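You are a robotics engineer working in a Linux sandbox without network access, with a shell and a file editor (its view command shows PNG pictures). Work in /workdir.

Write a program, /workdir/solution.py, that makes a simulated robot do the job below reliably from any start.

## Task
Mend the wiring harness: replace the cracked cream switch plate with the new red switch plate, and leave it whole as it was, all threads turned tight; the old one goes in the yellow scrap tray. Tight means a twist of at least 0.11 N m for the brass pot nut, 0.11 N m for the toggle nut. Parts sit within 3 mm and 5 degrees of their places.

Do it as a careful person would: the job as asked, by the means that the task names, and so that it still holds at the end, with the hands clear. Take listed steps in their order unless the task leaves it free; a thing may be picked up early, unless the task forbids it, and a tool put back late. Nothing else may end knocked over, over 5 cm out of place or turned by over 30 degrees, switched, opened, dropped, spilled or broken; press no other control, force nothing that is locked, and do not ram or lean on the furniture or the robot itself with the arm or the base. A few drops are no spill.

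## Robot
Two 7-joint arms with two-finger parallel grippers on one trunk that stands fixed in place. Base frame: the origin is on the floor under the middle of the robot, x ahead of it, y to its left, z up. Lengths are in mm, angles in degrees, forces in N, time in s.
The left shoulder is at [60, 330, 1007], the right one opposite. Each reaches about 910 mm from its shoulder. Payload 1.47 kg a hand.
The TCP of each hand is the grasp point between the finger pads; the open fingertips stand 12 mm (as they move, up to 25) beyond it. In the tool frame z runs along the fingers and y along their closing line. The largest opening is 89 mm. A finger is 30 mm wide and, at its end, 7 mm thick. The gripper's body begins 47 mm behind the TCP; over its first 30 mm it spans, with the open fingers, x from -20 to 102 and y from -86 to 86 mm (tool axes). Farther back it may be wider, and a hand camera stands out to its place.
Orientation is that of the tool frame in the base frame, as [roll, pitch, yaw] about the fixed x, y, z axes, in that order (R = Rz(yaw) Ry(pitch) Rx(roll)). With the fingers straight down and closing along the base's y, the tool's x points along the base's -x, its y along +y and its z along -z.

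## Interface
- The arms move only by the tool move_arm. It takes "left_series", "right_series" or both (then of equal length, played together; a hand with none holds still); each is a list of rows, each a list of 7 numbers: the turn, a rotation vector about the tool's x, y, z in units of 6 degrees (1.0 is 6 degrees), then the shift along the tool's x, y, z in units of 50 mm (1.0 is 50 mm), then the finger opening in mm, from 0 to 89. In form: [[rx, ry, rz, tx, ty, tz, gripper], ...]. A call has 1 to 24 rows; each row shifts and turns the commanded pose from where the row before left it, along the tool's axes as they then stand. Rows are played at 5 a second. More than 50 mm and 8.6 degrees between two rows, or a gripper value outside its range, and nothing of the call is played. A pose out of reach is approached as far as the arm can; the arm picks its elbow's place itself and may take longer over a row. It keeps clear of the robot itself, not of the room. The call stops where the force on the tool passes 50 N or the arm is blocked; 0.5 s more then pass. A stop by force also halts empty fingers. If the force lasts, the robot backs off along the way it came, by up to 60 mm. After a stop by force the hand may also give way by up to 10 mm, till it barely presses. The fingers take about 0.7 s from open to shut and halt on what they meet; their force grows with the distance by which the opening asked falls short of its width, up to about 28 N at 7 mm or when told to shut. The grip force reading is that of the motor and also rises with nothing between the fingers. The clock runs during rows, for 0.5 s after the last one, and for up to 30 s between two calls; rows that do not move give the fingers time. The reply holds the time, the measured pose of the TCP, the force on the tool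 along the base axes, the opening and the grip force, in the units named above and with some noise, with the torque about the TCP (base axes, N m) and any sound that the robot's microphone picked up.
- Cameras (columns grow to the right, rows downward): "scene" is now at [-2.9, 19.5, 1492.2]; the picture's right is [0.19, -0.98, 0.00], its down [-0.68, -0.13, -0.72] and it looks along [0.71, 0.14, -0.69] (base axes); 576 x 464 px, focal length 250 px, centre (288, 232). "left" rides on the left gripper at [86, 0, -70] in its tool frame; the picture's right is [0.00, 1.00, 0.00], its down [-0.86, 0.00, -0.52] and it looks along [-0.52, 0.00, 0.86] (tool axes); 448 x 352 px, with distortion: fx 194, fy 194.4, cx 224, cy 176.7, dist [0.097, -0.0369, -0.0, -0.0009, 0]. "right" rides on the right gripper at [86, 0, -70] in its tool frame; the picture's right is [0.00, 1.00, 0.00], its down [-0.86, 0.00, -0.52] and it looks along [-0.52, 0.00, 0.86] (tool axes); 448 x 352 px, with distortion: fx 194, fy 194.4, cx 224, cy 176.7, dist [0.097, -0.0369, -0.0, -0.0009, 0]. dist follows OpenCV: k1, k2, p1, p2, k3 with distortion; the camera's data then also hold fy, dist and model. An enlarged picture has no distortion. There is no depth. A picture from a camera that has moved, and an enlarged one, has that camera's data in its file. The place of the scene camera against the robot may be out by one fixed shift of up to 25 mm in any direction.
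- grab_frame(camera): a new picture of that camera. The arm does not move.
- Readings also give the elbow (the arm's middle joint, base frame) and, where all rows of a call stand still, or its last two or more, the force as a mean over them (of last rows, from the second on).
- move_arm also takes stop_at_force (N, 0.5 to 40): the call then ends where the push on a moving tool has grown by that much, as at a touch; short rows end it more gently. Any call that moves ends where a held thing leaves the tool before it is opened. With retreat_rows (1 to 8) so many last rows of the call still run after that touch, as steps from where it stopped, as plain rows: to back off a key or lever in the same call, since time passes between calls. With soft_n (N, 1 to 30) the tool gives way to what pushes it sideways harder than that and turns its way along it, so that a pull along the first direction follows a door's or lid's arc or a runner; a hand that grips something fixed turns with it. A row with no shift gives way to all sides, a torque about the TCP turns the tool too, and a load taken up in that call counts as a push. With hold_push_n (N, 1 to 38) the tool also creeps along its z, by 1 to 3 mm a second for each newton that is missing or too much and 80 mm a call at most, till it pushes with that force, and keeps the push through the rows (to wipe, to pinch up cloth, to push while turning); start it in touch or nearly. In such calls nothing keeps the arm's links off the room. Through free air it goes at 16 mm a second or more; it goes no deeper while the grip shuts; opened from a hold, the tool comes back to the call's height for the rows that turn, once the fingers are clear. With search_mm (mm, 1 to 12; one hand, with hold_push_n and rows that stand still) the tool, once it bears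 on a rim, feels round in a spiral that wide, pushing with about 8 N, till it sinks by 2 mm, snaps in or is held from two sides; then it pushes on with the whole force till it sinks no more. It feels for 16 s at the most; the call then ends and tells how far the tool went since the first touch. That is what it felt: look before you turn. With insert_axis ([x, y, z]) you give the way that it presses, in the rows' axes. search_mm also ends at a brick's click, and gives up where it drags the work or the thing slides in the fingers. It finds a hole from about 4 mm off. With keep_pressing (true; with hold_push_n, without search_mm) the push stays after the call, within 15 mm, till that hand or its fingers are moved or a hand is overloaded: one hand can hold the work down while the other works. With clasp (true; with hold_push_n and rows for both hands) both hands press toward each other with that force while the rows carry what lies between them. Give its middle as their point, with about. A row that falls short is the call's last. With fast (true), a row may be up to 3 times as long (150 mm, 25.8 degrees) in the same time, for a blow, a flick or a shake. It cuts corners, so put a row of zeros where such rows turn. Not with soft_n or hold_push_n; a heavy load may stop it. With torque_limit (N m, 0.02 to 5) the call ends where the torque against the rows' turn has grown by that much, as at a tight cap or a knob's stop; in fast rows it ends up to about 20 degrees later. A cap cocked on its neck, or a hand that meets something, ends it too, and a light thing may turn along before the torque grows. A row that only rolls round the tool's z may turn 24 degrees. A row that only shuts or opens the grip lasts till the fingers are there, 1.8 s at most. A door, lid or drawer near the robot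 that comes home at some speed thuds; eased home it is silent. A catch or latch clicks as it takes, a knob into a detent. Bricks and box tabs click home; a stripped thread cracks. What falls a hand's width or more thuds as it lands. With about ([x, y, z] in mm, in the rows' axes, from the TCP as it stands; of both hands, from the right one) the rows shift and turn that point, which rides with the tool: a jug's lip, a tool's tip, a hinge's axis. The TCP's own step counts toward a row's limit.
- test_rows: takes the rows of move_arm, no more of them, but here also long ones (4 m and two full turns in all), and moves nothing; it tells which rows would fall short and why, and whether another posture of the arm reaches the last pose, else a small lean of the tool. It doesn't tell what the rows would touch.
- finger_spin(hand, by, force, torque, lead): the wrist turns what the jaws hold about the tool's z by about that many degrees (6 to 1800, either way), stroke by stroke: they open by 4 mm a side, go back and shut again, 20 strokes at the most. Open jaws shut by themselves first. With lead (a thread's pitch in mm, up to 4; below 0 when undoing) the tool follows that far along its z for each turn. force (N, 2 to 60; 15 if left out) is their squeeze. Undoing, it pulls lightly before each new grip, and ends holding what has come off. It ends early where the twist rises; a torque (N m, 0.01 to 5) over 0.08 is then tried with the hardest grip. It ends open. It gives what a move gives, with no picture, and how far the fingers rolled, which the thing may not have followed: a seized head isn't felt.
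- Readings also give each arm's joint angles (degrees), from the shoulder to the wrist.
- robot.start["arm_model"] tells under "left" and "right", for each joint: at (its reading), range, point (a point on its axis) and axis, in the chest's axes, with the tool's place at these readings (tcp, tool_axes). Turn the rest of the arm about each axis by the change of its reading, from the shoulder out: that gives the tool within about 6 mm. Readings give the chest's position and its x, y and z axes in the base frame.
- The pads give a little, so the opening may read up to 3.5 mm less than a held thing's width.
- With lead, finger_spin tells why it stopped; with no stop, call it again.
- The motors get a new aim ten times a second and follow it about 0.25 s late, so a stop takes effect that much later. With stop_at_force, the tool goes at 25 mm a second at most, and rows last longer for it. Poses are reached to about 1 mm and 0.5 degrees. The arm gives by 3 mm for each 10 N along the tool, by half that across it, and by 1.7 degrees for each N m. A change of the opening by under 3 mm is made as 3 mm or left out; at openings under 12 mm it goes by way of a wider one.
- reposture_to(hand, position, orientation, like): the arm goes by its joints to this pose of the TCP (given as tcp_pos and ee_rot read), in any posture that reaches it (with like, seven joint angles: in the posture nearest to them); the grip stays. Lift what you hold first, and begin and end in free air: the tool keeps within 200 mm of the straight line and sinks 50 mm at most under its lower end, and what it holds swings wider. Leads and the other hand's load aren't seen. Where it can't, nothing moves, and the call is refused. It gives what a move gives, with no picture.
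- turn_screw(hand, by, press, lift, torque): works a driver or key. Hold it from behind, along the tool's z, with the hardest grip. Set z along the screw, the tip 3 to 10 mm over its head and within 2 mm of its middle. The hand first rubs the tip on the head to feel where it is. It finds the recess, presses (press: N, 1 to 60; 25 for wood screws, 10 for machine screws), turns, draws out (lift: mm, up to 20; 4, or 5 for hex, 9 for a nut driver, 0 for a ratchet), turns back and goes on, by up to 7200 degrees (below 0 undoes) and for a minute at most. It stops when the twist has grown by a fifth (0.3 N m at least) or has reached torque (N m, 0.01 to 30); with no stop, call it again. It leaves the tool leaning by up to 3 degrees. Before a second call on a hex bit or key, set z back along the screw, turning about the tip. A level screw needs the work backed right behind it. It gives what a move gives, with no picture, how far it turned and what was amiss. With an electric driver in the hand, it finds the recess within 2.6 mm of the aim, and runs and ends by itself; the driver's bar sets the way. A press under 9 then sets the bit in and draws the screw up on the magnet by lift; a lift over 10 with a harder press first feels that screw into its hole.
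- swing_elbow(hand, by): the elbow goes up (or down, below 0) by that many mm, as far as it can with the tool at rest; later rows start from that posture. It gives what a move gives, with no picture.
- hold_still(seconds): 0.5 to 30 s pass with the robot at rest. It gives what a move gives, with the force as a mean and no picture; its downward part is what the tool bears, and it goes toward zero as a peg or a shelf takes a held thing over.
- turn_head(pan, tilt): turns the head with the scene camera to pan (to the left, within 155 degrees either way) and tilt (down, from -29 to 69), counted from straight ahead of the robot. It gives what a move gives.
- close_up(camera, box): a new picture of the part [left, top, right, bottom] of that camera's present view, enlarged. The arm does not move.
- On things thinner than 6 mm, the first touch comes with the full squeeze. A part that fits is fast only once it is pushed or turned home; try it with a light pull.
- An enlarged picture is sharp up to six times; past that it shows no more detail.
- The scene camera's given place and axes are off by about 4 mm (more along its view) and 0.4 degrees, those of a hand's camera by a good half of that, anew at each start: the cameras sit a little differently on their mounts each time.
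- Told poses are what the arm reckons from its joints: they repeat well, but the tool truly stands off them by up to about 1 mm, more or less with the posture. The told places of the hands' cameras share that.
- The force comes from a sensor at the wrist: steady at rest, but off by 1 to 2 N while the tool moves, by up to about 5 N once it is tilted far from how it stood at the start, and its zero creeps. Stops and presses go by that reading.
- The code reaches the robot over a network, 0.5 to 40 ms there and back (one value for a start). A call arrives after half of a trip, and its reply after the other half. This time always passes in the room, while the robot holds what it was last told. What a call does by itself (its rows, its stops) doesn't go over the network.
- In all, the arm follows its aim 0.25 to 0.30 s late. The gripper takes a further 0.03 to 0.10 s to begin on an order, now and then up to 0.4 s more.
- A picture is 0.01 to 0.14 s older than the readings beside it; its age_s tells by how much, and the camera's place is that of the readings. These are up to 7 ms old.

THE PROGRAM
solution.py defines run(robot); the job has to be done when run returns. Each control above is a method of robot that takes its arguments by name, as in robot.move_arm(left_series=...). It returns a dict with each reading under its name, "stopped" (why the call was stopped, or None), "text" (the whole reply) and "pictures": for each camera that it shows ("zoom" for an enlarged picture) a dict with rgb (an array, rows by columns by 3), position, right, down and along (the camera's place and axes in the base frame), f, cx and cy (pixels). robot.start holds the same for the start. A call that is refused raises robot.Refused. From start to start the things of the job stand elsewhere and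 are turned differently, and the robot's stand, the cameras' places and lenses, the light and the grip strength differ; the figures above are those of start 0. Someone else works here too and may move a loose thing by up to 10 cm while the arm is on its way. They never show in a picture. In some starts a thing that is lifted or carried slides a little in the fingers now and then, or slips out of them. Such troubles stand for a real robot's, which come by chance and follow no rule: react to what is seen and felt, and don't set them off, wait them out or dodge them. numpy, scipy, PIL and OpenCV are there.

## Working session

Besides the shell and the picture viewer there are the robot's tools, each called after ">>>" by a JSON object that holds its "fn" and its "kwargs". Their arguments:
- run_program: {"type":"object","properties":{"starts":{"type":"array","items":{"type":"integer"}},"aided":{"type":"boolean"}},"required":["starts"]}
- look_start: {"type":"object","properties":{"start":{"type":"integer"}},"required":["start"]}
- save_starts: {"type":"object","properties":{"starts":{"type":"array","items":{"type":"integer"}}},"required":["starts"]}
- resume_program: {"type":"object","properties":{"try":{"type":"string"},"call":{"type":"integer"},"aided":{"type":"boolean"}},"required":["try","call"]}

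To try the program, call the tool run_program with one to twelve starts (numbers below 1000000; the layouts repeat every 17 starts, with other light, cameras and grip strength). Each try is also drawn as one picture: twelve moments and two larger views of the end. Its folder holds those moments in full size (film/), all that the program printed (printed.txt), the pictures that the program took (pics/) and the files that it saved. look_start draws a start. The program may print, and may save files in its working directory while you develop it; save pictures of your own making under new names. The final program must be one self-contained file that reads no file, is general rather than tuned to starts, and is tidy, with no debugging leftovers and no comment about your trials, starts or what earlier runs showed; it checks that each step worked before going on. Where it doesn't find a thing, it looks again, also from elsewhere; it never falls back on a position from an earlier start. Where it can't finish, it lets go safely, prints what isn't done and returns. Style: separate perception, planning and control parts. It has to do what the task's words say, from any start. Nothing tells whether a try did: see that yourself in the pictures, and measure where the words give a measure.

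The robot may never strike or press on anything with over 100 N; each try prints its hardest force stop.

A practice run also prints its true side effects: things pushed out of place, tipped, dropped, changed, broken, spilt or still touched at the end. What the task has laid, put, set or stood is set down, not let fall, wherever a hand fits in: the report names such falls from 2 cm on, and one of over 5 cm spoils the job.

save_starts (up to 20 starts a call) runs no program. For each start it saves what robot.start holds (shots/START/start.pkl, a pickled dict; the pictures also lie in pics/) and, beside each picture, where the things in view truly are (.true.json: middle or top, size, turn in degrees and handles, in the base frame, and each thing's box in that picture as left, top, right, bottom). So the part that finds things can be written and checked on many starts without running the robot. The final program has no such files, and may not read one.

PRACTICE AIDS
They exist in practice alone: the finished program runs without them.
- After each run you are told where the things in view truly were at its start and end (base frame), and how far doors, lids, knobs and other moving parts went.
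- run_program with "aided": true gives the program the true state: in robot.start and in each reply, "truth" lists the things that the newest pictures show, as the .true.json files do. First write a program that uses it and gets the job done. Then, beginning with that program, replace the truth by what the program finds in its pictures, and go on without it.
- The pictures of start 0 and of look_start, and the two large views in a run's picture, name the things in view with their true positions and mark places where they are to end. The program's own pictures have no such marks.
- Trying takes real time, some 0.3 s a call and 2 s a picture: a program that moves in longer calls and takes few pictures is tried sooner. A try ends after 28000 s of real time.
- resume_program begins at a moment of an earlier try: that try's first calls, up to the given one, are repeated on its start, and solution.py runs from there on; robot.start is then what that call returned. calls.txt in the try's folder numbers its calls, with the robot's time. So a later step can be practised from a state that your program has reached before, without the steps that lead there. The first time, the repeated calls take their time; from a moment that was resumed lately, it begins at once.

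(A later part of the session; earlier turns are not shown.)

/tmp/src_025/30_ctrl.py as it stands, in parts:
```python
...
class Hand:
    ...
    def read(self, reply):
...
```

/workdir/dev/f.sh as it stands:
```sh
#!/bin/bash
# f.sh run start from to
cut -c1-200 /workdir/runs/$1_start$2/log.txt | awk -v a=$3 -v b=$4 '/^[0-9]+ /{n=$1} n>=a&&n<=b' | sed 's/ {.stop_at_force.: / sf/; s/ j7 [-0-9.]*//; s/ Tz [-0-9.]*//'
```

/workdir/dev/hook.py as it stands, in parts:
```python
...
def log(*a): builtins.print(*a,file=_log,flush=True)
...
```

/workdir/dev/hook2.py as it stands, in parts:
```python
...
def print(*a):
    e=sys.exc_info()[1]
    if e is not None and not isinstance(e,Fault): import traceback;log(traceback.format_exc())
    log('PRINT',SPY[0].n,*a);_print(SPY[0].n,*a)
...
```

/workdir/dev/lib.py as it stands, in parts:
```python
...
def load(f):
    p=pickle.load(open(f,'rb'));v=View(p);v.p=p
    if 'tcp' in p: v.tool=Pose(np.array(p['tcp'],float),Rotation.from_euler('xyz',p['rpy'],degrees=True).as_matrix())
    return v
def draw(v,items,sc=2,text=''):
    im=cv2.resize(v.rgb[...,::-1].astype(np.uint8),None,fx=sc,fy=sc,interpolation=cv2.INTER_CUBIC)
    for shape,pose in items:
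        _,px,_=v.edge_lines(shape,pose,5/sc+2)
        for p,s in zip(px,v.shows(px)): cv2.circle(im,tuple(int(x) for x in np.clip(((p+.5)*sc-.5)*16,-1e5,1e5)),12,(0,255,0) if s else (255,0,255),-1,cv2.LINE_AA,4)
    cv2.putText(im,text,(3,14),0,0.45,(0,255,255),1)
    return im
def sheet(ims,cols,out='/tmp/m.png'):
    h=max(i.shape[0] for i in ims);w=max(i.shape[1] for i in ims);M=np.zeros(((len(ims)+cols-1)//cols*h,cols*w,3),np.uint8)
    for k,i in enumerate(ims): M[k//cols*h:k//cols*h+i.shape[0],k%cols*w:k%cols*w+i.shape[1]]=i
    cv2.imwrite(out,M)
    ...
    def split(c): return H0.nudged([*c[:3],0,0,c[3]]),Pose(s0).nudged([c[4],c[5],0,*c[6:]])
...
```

>>> {"fn": "run_program", "kwargs": {"starts": [0,1,2,6], "aided": true}}

```text
start 0: the program ran to its end; ended at 1029 s after 567 calls; force stops 0; side effects: none; picture: runs/027_start0/film.png
truly, at the start (base frame, mm): new red switch plate middle [706.0, 0.0, 916.0], turned -79.0 degrees; black dress washer middle [590.0, -10.0, 946.0], turned -90.0 degrees; black dress washer middle [590.0, -64.0, 946.0], turned -90.0 degrees; dome knob middle [590.0, -10.0, 964.0], turned -90.0 degrees; dome knob middle [590.0, -64.0, 964.0], turned -90.0 degrees; toggle nut middle [590.0, 46.0, 947.0], turned -90.0 degrees; cracked cream switch plate middle [590.0, -10.0, 943.0], turned -90.0 degrees; scrap top [636.0, 183.0, 904.0], turned -88.0 degrees; yellow scrap tray middle [636.0, 183.0, 912.0], turned -88.0 degrees; harness holder middle [590.0, -10.0, 935.0], turned -90.0 degrees; peg board middle [652.0, -188.0, 910.0], turned -90.0 degrees
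truly, at the end (base frame, mm): new red switch plate middle [704.0, -2.0, 916.0], turned -73.0 degrees; black dress washer middle [642.0, -40.0, 907.0], turned 154.0 degrees; black dress washer middle [590.0, -64.0, 946.0], turned -90.0 degrees; brass pot nut middle [651.0, -324.0, 902.0], turned 137.0 degrees; dome knob middle [600.0, -325.0, 909.0], turned -163.0 degrees; dome knob middle [590.0, -64.0, 964.0], turned -90.0 degrees; toggle nut middle [684.0, -58.0, 903.0], turned -127.0 degrees; cracked cream switch plate middle [590.0, -10.0, 943.0], turned -90.0 degrees; scrap top [636.0, 183.0, 904.0], turned -88.0 degrees
truly, parts that move: buffing wheel turns from 0 (shut) to 360 (open) degrees: 0 at the start, 0 to 0 on the way, 0 at the end; cleaner lid turns from 0 (shut) to 105 (open) degrees: -0 at the start, -0 to -0 on the way, -0 at the end
92 OK knob 41 calls; tilt 0
144 OK knob 45 calls; tilt 0
283 OK brass pot nut 52 calls; tilt 0
308 OK brass pot nut 18 calls; tilt 180
365 cycle: the fingers do not get down round the washer
383 cycle: the fingers do not get down round the washer
408 cycle: the fingers do not get down round the washer
433 cycle: the fingers do not get down round the washer
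436 LOST washer
521 cycle: the fingers do not get down round the toggle nut
534 cycle: the fingers do not get down round the toggle nut
548 cycle: the fingers do not get down round the toggle nut
561 cycle: the fingers do not get down round the toggle nut
564 LOST toggle nut
567 Done.
clock 1028.5

start 1: the program ran to its end; ended at 1171 s after 627 calls; force stops 0; side effects: none; picture: runs/027_start1/film.png
truly, at the start (base frame, mm): new red switch plate middle [553.0, -14.0, 916.0], turned -85.0 degrees; black dress washer middle [440.0, -10.0, 946.0], turned -90.0 degrees; black dress washer middle [440.0, -64.0, 946.0], turned -90.0 degrees; brass pot nut middle [440.0, -10.0, 951.0], turned -90.0 degrees; dome knob middle [440.0, -10.0, 964.0], turned -90.0 degrees; brass pot nut middle [440.0, -64.0, 951.0], turned -90.0 degrees; dome knob middle [440.0, -64.0, 964.0], turned -90.0 degrees; toggle nut middle [440.0, 46.0, 947.0], turned -90.0 degrees; cracked cream switch plate middle [440.0, -10.0, 943.0], turned -90.0 degrees; scrap top [529.0, 167.0, 904.0], turned -83.0 degrees; yellow scrap tray middle [529.0, 167.0, 912.0], turned -83.0 degrees; harness holder middle [440.0, -10.0, 935.0], turned -90.0 degrees; peg board middle [502.0, -188.0, 910.0], turned -90.0 degrees; plate rest middle [579.0, -12.0, 907.0], turned -85.0 degrees; dull control plate middle [690.0, 80.0, 901.0], turned -95.0 degrees
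truly, at the end (base frame, mm): 
truly, parts that move: cleaner start key slides from 0 (shut) to 2 (open) mm: -0 at the start, -0 to -0 on the way, -0 at the end
93 OK knob 41 calls; tilt 0
141 OK knob 41 calls; tilt 0
244 OK brass pot nut 18 calls; tilt 0
269 OK brass pot nut 18 calls; tilt 1
332 OK washer 18 calls; tilt 2
374 OK washer 38 calls; tilt 0
404 cycle: the fingers do not get down round the washer
434 cycle: the fingers do not get down round the washer
464 cycle: the fingers do not get down round the washer
489 cycle: the fingers do not get down round the washer
492 LOST washer
578 cycle: the fingers do not get down round the toggle nut
616 OK toggle nut 50 calls; tilt 180
627 Done.
clock 1170.5

start 2: the program ran to its end; ended at 1179 s after 613 calls; force stops 0; side effects: none; picture: runs/027_start2/film.png
truly, at the start (base frame, mm): new red switch plate middle [648.0, -107.0, 916.0], turned -97.0 degrees; black dress washer middle [540.0, -110.0, 946.0], turned -90.0 degrees; black dress washer middle [540.0, -164.0, 946.0], turned -90.0 degrees; dome knob middle [540.0, -110.0, 964.0], turned -90.0 degrees; brass pot nut middle [540.0, -164.0, 951.0], turned -90.0 degrees; dome knob middle [540.0, -164.0, 964.0], turned -90.0 degrees; toggle nut middle [540.0, -54.0, 947.0], turned -90.0 degrees; cracked cream switch plate middle [540.0, -110.0, 943.0], turned -90.0 degrees; scrap top [600.0, 82.0, 904.0], turned -87.0 degrees; harness holder middle [540.0, -110.0, 935.0], turned -90.0 degrees; peg board middle [602.0, -288.0, 910.0], turned -90.0 degrees; yellow scrap tray middle [600.0, 82.0, 912.0], turned -87.0 degrees; plate rest middle [674.0, -110.0, 907.0], turned -97.0 degrees
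truly, at the end (base frame, mm): new red switch plate middle [647.0, -106.0, 916.0], turned -94.0 degrees; black dress washer middle [586.0, -336.0, 909.0], turned -138.0 degrees; black dress washer middle [540.0, -164.0, 946.0], turned -90.0 degrees; brass pot nut middle [552.0, -516.0, 902.0], turned -125.0 degrees; dome knob middle [604.0, -171.0, 909.0], turned 170.0 degrees; brass pot nut middle [540.0, -164.0, 951.0], turned -90.0 degrees; dome knob middle [540.0, -164.0, 964.0], turned -90.0 degrees; toggle nut middle [599.0, -425.0, 903.0], turned -67.0 degrees; cracked cream switch plate middle [539.0, -110.0, 943.0], turned -90.0 degrees; scrap top [600.0, 82.0, 904.0], turned -87.0 degrees; peg board middle [602.0, -288.0, 910.0], turned -90.0 degrees
truly, parts that move: cleaner start key slides from 0 (shut) to 2 (open) mm: -0 at the start, -0 to -0 on the way, -0 at the end
121 OK knob 69 calls; tilt 0
136 cycle: the fingers do not get down round the knob
150 cycle: the fingers do not get down round the knob
164 cycle: the fingers do not get down round the knob
178 cycle: the fingers do not get down round the knob
181 LOST knob
278 OK brass pot nut 18 calls; tilt 0
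322 OK brass pot nut 37 calls; tilt 0
383 OK washer 19 calls; tilt 2
405 OK washer 18 calls; tilt 2
435 cycle: the fingers do not get down round the washer
478 cycle: the fingers do not get down round the washer
510 cycle: the fingers do not get down round the washer
542 cycle: the fingers do not get down round the washer
545 LOST washer
613 Done.
clock 1179.4

start 6: the program ran to its end; ended at 1236 s after 637 calls; force stops 0; side effects: sp ring on the floor; picture: runs/027_start6/film.png
truly, at the start (base frame, mm): new red switch plate middle [744.0, -71.0, 916.0], turned -83.0 degrees; black dress washer middle [640.0, -60.0, 946.0], turned -90.0 degrees; black dress washer middle [640.0, -114.0, 946.0], turned -90.0 degrees; dome knob middle [640.0, -60.0, 964.0], turned -90.0 degrees; dome knob middle [640.0, -114.0, 964.0], turned -90.0 degrees; toggle nut middle [640.0, -4.0, 947.0], turned -90.0 degrees; cracked cream switch plate middle [640.0, -60.0, 943.0], turned -90.0 degrees; scrap top [702.0, 116.0, 904.0], turned -90.0 degrees
truly, at the end (base frame, mm): new red switch plate middle [744.0, -71.0, 916.0], turned -83.0 degrees; black dress washer middle [684.0, -109.0, 910.0], turned -61.0 degrees; brass pot nut middle [700.0, -380.0, 902.0], turned -110.0 degrees; dome knob middle [651.0, -383.0, 909.0], turned -142.0 degrees; dome knob middle [639.0, -114.0, 964.0], turned -90.0 degrees; toggle nut middle [911.0, -525.0, 3.0], turned 11.0 degrees; cracked cream switch plate middle [639.0, -60.0, 943.0], turned -90.0 degrees; scrap top [702.0, 116.0, 904.0], turned -90.0 degrees
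truly, parts that move: buffing wheel turns from 0 (shut) to 360 (open) degrees: 0 at the start, 0 to 0 on the way, 0 at the end
67 OK knob 18 calls; tilt 0
111 OK knob 37 calls; tilt 0
219 OK brass pot nut 18 calls; tilt 2
244 OK brass pot nut 18 calls; tilt 0
310 OK washer 18 calls; tilt 1
354 OK washer 37 calls; tilt 2
373 cycle: the fingers do not get down round the washer
388 cycle: something is in the way
406 cycle: the fingers do not get down round the washer
421 cycle: something is in the way
424 LOST washer
543 cycle: the toggle nut is not to be found
588 cycle: the toggle nut is not to be found
633 cycle: the toggle nut is not to be found
637 Done.
clock 1235.6
```

```bash
cd /workdir; for s in 0 1 2 6; do echo == $s; grep -E "DROP|LOC|PRINT" runs/027_start$s/log.txt | sed 's/  */ /g; s/cycle: the fingers do not get down round the .*/BLOCK/; s/brass pot nut/pn/; s/toggle nut/tn/; s/washer/w/; s/knob/k/' | python3 -c "
import sys,re
print(' ; '.join(re.sub(r'(\d+)\.\d*(?=[ \]])',r'\1',l.strip()).replace('PRINT','P').replace('LOC ','').replace('tilt ','t').replace('dir ','d').replace('[ ','[') for l in sys.stdin).replace('; DROP','\nDROP'))"; done
ls runs/027_start0/l0*.jpg | tr '\n' ' ' | sed 's/runs.027_start0.//g'
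```

```text
== 0
DROP 51 k [596 -318 901] -20 ; 59 k [560 -368 908] t90 d63 q0.74 ; P 92 OK k 41 calls; t0 
DROP 99 k [623 -271 907] -20 ; 106 k [558 -224 901] t44 d-130 q0.39 ; 111 k [617 -335 909 ] t90 d111 q0.74 ; P 144 OK k 45 calls; t0 
DROP 231 pn [663 -294 904] 35 ; 237 pn [749 -225 910] t89 d0 q0.39 ; 241 pn [564 -234 897] t59 d87 q0.40 ; 250 pn [656 -268 907] t90 d103 q0.86 ; P 283 OK pn 52 calls; t0 
DROP 290 pn [653 -350 896 ] 35 ; 297 pn [654 -309 901] t2 d-67 q0.96 ; P 308 OK pn 18 calls; t180 
DROP 350 w [600 -40 940 ] -20 ; 356 w [604 9 929] t59 d173 q0.59 ; 360 w [608 -32 935] t60 d-176 q0.60 ; P 365 BLOCK ; 374 w [608 11 936] t61 d171 q0.58 ; 378 w [608 -32 934] t60 d-174 q0.58 ; P 383 BLOCK ; 392 w [608 -32 935] t61 d-175 q0.58 ; 396 w [607 50 935] t61 d-177 q0.54 ; 403 w [612 -5 943 ] t57 d175 q0.39 ; P 408 BLOCK ; 417 w [605 12 929] t61 d176 q0.54 ; 421 w [608 -32 935 ] t60 d-174 q0.59 ; 428 w [687 -17 921] t78 d-168 q0.38 ; P 433 BLOCK ; P 436 LOST w 
DROP 510 tn [601 -65 936] -20 ; 516 tn [683 -57 902] t2 d11 q0.92 ; P 521 BLOCK ; P 534 BLOCK ; P 548 BLOCK ; P 561 BLOCK ; P 564 LOST tn ; P 567 Done.
== 1
DROP 52 k [435 -314 901] 45 ; 59 k [437 -310 909] t90 d-74 q0.80 ; P 93 OK k 41 calls; t0 
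DROP 100 k [447 -300 903] 45 ; 107 k [448 -296 909] t90 d-92 q0.84 ; P 141 OK k 41 calls; t0 
DROP 226 pn [512 -320 900] 20 ; 233 pn [521 -314 902 ] t0 d-38 q0.96 ; P 244 OK pn 18 calls; t0 
DROP 251 pn [483 -277 906] 0 ; 258 pn [482 -276 902] t1 d-53 q0.96 ; P 269 OK pn 18 calls; t1 
DROP 314 w [550 -328 899 ] 0 ; 321 w [549 -328 901] t0 d73 q0.84 ; P 332 OK w 18 calls; t2 
DROP 336 w [446 -20 942] 0 ; 342 w [528 28 908] t69 d-175 q0.41 ; 346 w [533 1 914] t68 d-175 q0.42 ; 354 w [534 -19 913] t69 d-175 q0.44 ; 358 w [536 -52 911] t67 d-175 q0.45 ; 364 w [446 -25 946] t0 d-28 q0.87 ; P 374 OK w 38 calls; t0 
DROP 378 w [516 -237 911] 20 ; 384 w [602 -191 913] t84 d-180 q0.38 ; 388 w [600 -219 912] t88 d-4 q0.43 ; 395 w [471 -234 897] t67 d90 q0.38 ; 399 w [527 -236 908 ] t31 d-90 q0.85 ; P 404 BLOCK ; 413 w [603 -186 913] t83 d-180 q0.36 ; 417 w [601 -220 917] t89 d1 q0.40 ; 425 w [476 -239 913] t63 d85 q0.35 ; 429 w [527 -236 908] t31 d-88 q0.86 ; P 434 BLOCK ; 443 w [605 -185 914] t66 d170 q0.34 ; 447 w [600 -219 912] t88 d-3 q0.42 ; 454 w [475 -240 914] t62 d87 q0.33 ; 459 w [527 -236 908] t32 d-90 q0.86 ; P 464 BLOCK ; 473 w [602 -186 913] t83 d-180 q0.38 ; 477 w [602 -219 919] t87 d-180 q0.43 ; 484 w [527 -236 908] t30 d-90 q0.85 ; P 489 BLOCK ; P 492 LOST w 
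DROP 566 tn [476 -83 933] 20 ; 572 tn [523 -52 903] t5 d0 q0.87 ; P 578 BLOCK ; P 616 OK tn 50 calls; t180 ; P 627 Done.
== 2
DROP 52 k [546 -353 910] 45 ; 59 k [553 -430 908] t90 d-177 q0.72 ; 87 k [548 -427 908] t90 d-89 q0.81 ; P 121 OK k 69 calls; t0 
DROP 125 k [540 -174 935 ] 45 ; 131 k [603 -171 908] t90 d80 q0.79 ; P 136 BLOCK ; 145 k [603 -171 908] t90 d80 q0.79 ; P 150 BLOCK ; 159 k [603 -171 908] t90 d80 q0.79 ; P 164 BLOCK ; 173 k [603 -171 908] t90 d80 q0.76 ; P 178 BLOCK ; P 181 LOST k 
DROP 260 pn [562 -393 904] 20 ; 267 pn [572 -387 901] t1 d-86 q0.94 ; P 278 OK pn 18 calls; t0 
DROP 285 pn [551 -385 905 ] 35 ; 292 pn [611 -351 901] t3 d-60 q0.92 ; P 322 OK pn 37 calls; t0 
DROP 364 w [587 -309 916] 35 ; 371 w [578 -292 910] t0 d28 q0.80 ; P 383 OK w 19 calls; t2 
DROP 387 w [577 -286 919] 0 ; 394 w [578 -287 909] t1 d-59 q0.81 ; P 405 OK w 18 calls; t2 
DROP 412 w [578 -346 911] 35 ; 419 w [588 -331 899] t5 d74 q0.29 ; 426 w [538 -336 903] t62 d87 q0.35 ; 430 w [585 -336 908] t35 d-89 q0.83 ; P 435 BLOCK ; 446 w [586 -329 899] t27 d140 q0.29 ; 451 w [496 -277 905] t61 d-2 q0.19 ; 458 w [538 -338 907 ] t62 d87 q0.34 ; 462 w [552 -335 901] t62 d85 q0.26 ; 469 w [639 -333 912] t86 d90 q0.28 ; 473 w [585 -336 909] t34 d-90 q0.81 ; P 478 BLOCK ; 489 w [586 -332 900] t28 d-122 q0.31 ; 493 w [506 -322 912] t63 d-171 q0.28 ; 501 w [535 -337 907] t62 d87 q0.34 ; 505 w [585 -336 908] t35 d-88 q0.83 ; P 510 BLOCK ; 520 w [586 -332 900] t29 d-114 q0.31 ; 526 w [499 -290 921] t85 d179 q0.22 ; 533 w [538 -337 905] t62 d85 q0.36 ; 537 w [585 -336 908] t34 d-90 q0.82 ; P 542 BLOCK ; P 545 LOST w ; P 613 Done.
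== 6
DROP 49 k [645 -278 914] 30 ; 56 k [656 -268 916] t1 d-92 q0.69 ; P 67 OK k 18 calls; t0 
DROP 74 k [655 -322 908] 30 ; 81 k [664 -309 908] t1 d85 q0.92 ; P 111 OK k 37 calls; t0 
DROP 201 pn [701 -360 902 ] -20 ; 208 pn [672 -368 902 ] t5 d-79 q0.94 ; P 219 OK pn 18 calls; t2 
DROP 226 pn [688 -364 902] 0 ; 233 pn [689 -365 902] t3 d-69 q0.95 ; P 244 OK pn 18 calls; t0 
DROP 292 w [666 -426 901] 35 ; 299 w [653 -416 901] t1 d-77 q0.77 ; P 310 OK w 18 calls; t1 
DROP 317 w [672 -358 909] 0 ; 324 w [671 -358 902] t1 d147 q0.79 ; P 354 OK w 37 calls; t2 
DROP 358 w [654 -102 939] -20 ; 364 w [657 -82 934] t59 d-175 q0.59 ; 368 w [665 -74 948] t59 d-171 q0.45 ; P 373 BLOCK ; 382 w [655 -40 930] t61 d174 q0.56 ; 386 w [654 -82 928] t59 d-173 q0.61 ; P 388 cycle: something is in the way ; 397 w [653 -39 926] t60 d173 q0.57 ; 401 w [657 -82 934] t61 d-176 q0.61 ; P 406 BLOCK ; 415 w [654 -38 929] t60 d172 q0.59 ; 419 w [659 -81 938] t59 d-173 q0.59 ; P 421 cycle: something is in the way ; P 424 LOST w 
DROP 498 tn [640 -132 935] -20 ; 504 tn [597 -90 926] t79 d-179 q0.28 ; 509 tn [607 -203 907] t58 d-162 q0.24 ; 515 tn [636 -109 939] t60 d-66 q0.38 ; 520 tn [559 -230 927] t73 d0 q0.31 ; 526 tn [650 -165 912] t66 d90 q0.36 ; 530 tn [544 -109 930] t62 d0 q0.27 ; 537 tn [599 -229 924] t81 d-180 q0.27 ; 543 tn [599 -241 925] t82 d-180 q0.30 ; P 543 cycle: the tn is not to be found ; 550 tn [597 -106 927] t80 d-179 q0.25 ; 555 tn [604 -204 906] t85 d-4 q0.28 ; 561 tn [632 -80 900] t60 d-0 q0.49 ; 565 tn [635 -106 943] t64 d-62 q0.35 ; 571 tn [644 -165 913] t65 d91 q0.34 ; 575 tn [544 -111 930] t62 d0 q0.26 ; 582 tn [599 -229 925] t80 d-180 q0.26 ; 588 tn [599 -239 924] t82 d-180 q0.27 ; P 588 cycle: the tn is not to be found ; 595 tn [596 -90 926] t87 d180 q0.28 ; 599 tn [625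 -103 966] t35 d148 q0.31 ; 605 tn [636 -107 941] t60 d-66 q0.35 ; 609 tn [612 -74 949] t60 d2 q0.33 ; 615 tn [651 -165 911] t65 d91 q0.35 ; 620 tn [635 -162 921] t65 d91 q0.23 ; 627 tn [600 -224 925] t80 d-180 q0.29 ; 633 tn [598 -267 924] t89 d179 q0.29 ; P 633 cycle: the tn is not to be found ; P 637 Done.
l0059.jpg l0106.jpg l0111.jpg l0237.jpg l0241.jpg l0250.jpg l0297.jpg l0356.jpg l0360.jpg l0374.jpg l0378.jpg l0392.jpg l0396.jpg l0403.jpg l0417.jpg l0421.jpg l0428.jpg l0516.jpg 
```

```bash
cd /workdir && cat > /tmp/a.py <<'E'
exec(open('/workdir/dev/lib.py').read())
ims=[]
def al(s,n):
    L=[int(l.split()[1]) for l in open('runs/027_start%d/log.txt'%s) if l.startswith('  ALIKE')]
    k=[x for x in L if x>n][0];v=load('runs/027_start%d/p%04d.pkl'%(s,k));return draw(v,[],1,'%d/%d'%(s,k))
for s,n in ((0,350),(0,510),(1,378),(2,125),(2,412),(6,358)): ims.append(al(s,n))
for s,n in ((0,360),(0,516),(2,131)):
    im=cv2.imread('runs/027_start%d/l%04d.jpg'%(s,n));ims+=[im[:,:448],im[:,448:]]
sheet(ims,4)
E
python3 /tmp/a.py; grep -E "ALIKE (35[0-9]|36[0-9])" runs/027_start0/log.txt runs/027_start6/log.txt | cut -c1-260;  dev/f.sh 027 1 400 404 | grep -v TRUTH;dev/f.sh 027 0 517 521 | grep -v TRUTH; dev/f.sh 027 2 132 136 | grep -v TRUTH
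```

```text
runs/027_start0/log.txt:  ALIKE 352 8s [608   2 938]/89/0.76 [612 -36 938]/89/0.74 [669   4 937]/59/0.70 [587 -74 936]/29/0.65 [677 -38 937]/59/0.63 [687 -14 904]/59/0.62
runs/027_start6/log.txt:  ALIKE 360 8s [661 -87 938]/89/0.74 [657 -66 938]/89/0.72 [721 -60 904]/59/0.69 [ 637 -120  936]/29/0.67 [ 734 -148  937]/59/0.64 [ 715 -101  937]/59/0.60
400 r15  t721 [527.2, -236.6, 1005.7] [179.9, 0.1, 90.4] F [-0.2, 0.2, 0.0] op 36.5 0.0
401 r10 sf5.0} t723 [527.4, -236.6, 959.0] [180.0, 0.1, 90.3] F [-0.1, 0.3, 0.1] op 36.5 0.1
402 r2  t724 [527.5, -236.6, 959.3] [179.9, 0.1, 90.3] F [-0.3, 0.3, 0.1] op 36.5 0.1
403 r reposture_to  t725 [527.8, -236.4, 960.6] [179.9, 0.1, 90.3] F [-0.3, 0.3, 0.2] op 36.5 0.1
404 r12 sf3.0} t728 [527.8, -236.5, 932.4] [180.0, 0.1, 90.3] F [-0.4, 0.2, 0.5] op 36.5 0.6
     >> stopped in row 12 (right hand): touch
PRINT 404 cycle: the fingers do not get down round the washer
517 r8  t947 [675.8, -60.4, 1006.3] [-180.0, 0.0, 90.4] F [0.3, 0.2, 0.1] op 30.2 0.1
518 r10 sf5.0} t950 [683.0, -57.6, 960.3] [-180.0, 0.0, 90.3] F [0.5, 0.0, 0.2] op 30.2 0.0
519 r2  t951 [682.9, -57.6, 960.2] [-180.0, 0.0, 90.3] F [0.5, -0.1, 0.0] op 30.2 0.0
520 r reposture_to  t951 [683.2, -57.8, 961.3] [-180.0, 0.0, 90.3] F [0.5, -0.1, -0.1] op 30.2 0.0
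521 r12 sf3.0} t954 [683.4, -57.1, 941.2] [-180.0, 0.0, 90.3] F [0.4, -0.2, 1.1] op 30.2 0.0
     >> stopped in row 10 (right hand): touch
PRINT 521 cycle: the fingers do not get down round the toggle nut
132 r9  t235 [605.0, -161.3, 1006.9] [-179.9, 20.0, 80.5] F [-0.1, -0.2, 0.1] op 28.7 0.0
133 r9 sf5.0} t237 [605.3, -161.2, 965.2] [-180.0, 20.0, 80.4] F [-0.4, -0.1, 0.3] op 28.7 0.2
134 r2  t238 [605.3, -161.2, 964.8] [-180.0, 20.0, 80.4] F [-0.2, -0.1, 0.2] op 28.7 0.0
135 r reposture_to  t239 [605.3, -161.2, 964.8] [-180.0, 20.0, 80.4] F [-0.2, -0.3, 0.1] op 28.7 0.1
136 r12 sf3.0} t242 [605.3, -161.1, 942.4] [-180.0, 20.0, 80.4] F [-0.8, -0.5, 1.5] op 28.4 0.0
     >> stopped in row 10 (right hand): touch
PRINT 136 cycle: the fingers do not get down round the knob
```

View /tmp/m.png

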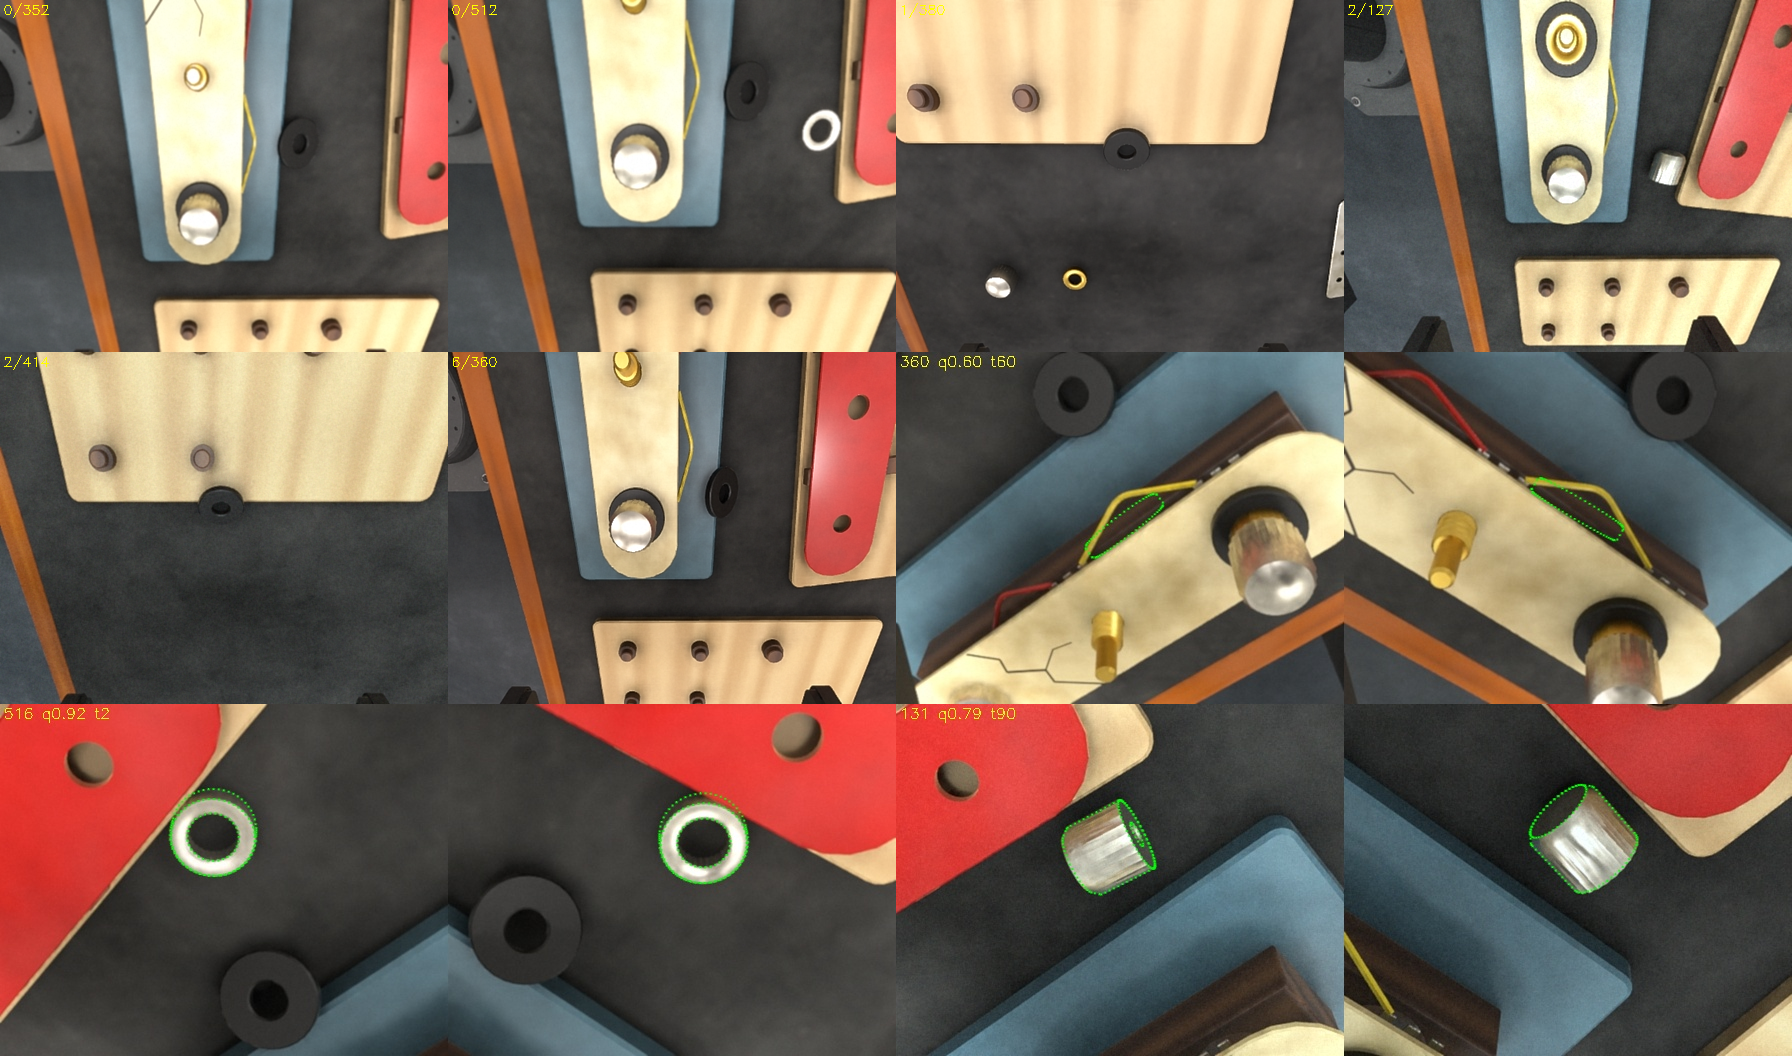

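```bash
cd /workdir; wc -l src/*.py; cat dev/build.sh; cat src/00_head.py src/10_geom.py
```

```text
   23 src/00_head.py
  128 src/10_geom.py
  269 src/20_perc.py
  123 src/22_things.py
  163 src/24_cams.py
  266 src/30_ctrl.py
  272 src/40_plan.py
  604 src/42_job.py
 1848 total
#!/bin/bash
# usage: dev/build.sh [extra...]   dev build with logging;  dev/build.sh final  = clean build
cd /workdir
if [ "$1" = final ]; then cat src/*.py > solution.py; else cat src/*.py dev/hook.py dev/hook2.py "$@" > solution.py; fi
python3 -m py_compile solution.py
"""Replaces the cracked switch plate of a wiring harness with the new one.

Lengths are in mm, angles in degrees, forces in N, torques in N m; places are in the robot's base frame.
The file has four parts: geometry, perception, control and planning.
"""
import itertools
import math
from dataclasses import dataclass, field

import cv2
import numpy as np
from scipy import ndimage
from scipy.spatial import ConvexHull
from scipy.spatial.transform import Rotation


class Fault(Exception):
    """A step did not work."""


class Slipped(Fault):
    """The held part is no longer in the fingers."""


# ======================================================================================================
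# Geometry
# ======================================================================================================

UP = np.array([0.0, 0.0, 1.0])
SHOULDERS = {"left": np.array([60.0, 330.0, 1007.0]), "right": np.array([60.0, -330.0, 1007.0])}
ARM_LENGTH = 649.0                  # shoulder to wrist centre, stretched
WRIST_BACK, WRIST_SIDE = 247.0, 76.0  # wrist centre behind and beside the TCP
WIDE_OPEN = 89.0


def turn(vector):
    """The rotation matrix of a rotation vector in degrees."""
    return Rotation.from_rotvec(np.radians(vector)).as_matrix()


def turn_vector(matrix):
    return np.degrees(Rotation.from_matrix(matrix).as_rotvec())


def yawed(degrees):
    return turn([0.0, 0.0, degrees])


def wrap(degrees, period=360.0):
    return (degrees + period / 2) % period - period / 2


def unit(vector):
    return vector / np.linalg.norm(vector, axis=-1, keepdims=True)


def at(xy, z):
    return np.array([xy[0], xy[1], z], float)


def box(xs, ys, zs):
    return np.array(list(itertools.product(xs, ys, zs)), float)


def bearing(vector):
    return math.degrees(math.atan2(vector[1], vector[0]))


def tipped(heading, tilt):
    """Axes whose z leans toward a heading."""
    return yawed(heading) @ turn([0.0, tilt, 0.0])


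def downward(heading, lean=0.0):
    """Tool axes with the fingers down and the camera looking along a heading, leant about the closing line."""
    return tipped(heading, lean) @ np.diag([-1.0, 1.0, -1.0])


def heading_of(axes):
    return bearing(axes[:, 1]) - 90.0


def lean_of(axes):
    return math.degrees(math.asin(axes[2, 0]))


def tip_length(opening):
    """How far the fingertips stand beyond the TCP: the fingers swing on 55 mm links."""
    return math.sqrt(55.0 ** 2 - (opening / 2 - 9.0) ** 2) - 30.0


def reach_margin(side, position, axes):
    """How much farther the arm could stretch at this pose of the TCP."""
    wrist = position - WRIST_BACK * axes[:, 2] - SHOULDERS[side]
    along = wrist @ axes[:, 2]
    across = np.linalg.norm(wrist - along * axes[:, 2])
    return ARM_LENGTH - math.hypot(across - WRIST_SIDE, along)


def wrist_roll(side, position, heading):
    """About how far the wrist is rolled clockwise from the middle of its range."""
    return wrap(bearing(position - SHOULDERS[side]) - heading - 180.0)


def within_reach(side, position, axes, margin=15.0):
    """The position, drawn toward the shoulder as far as needed."""
    position = np.array(position, float)
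    inward = unit(at(SHOULDERS[side] - position, 0.0))
    while reach_margin(side, position, axes) < margin:
        position += 2.0 * inward
    return position


@dataclass
class Pose:
    pos: np.ndarray
    axes: np.ndarray = field(default_factory=lambda: np.eye(3))

    def place(self, points):
        """From the thing's own frame to the outer one."""
        return self.pos + np.asarray(points, float) @ self.axes.T

    def local(self, points):
        return (np.asarray(points, float) - self.pos) @ self.axes

    def carrying(self, inner):
        return Pose(self.place(inner.pos), self.axes @ inner.axes)

    def seen_from(self, frame):
        return Pose(frame.local(self.pos), frame.axes.T @ self.axes)

    def inverse(self):
        return Pose(np.zeros(3)).seen_from(self)

    def raised(self, height):
        return Pose(self.pos + height * UP, self.axes)

    def turned(self, degrees):
        return Pose(self.pos, self.axes @ yawed(degrees))

    def nudged(self, change):
        """Shifted and turned along and about its own axes."""
        return Pose(self.place(change[:3]), self.axes @ turn(change[3:]))

    @property
    def yaw(self):
        return bearing(self.axes[:, 0])

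    @property
    def tilt(self):
        return math.degrees(math.acos(np.clip(self.axes[2, 2], -1.0, 1.0)))
```

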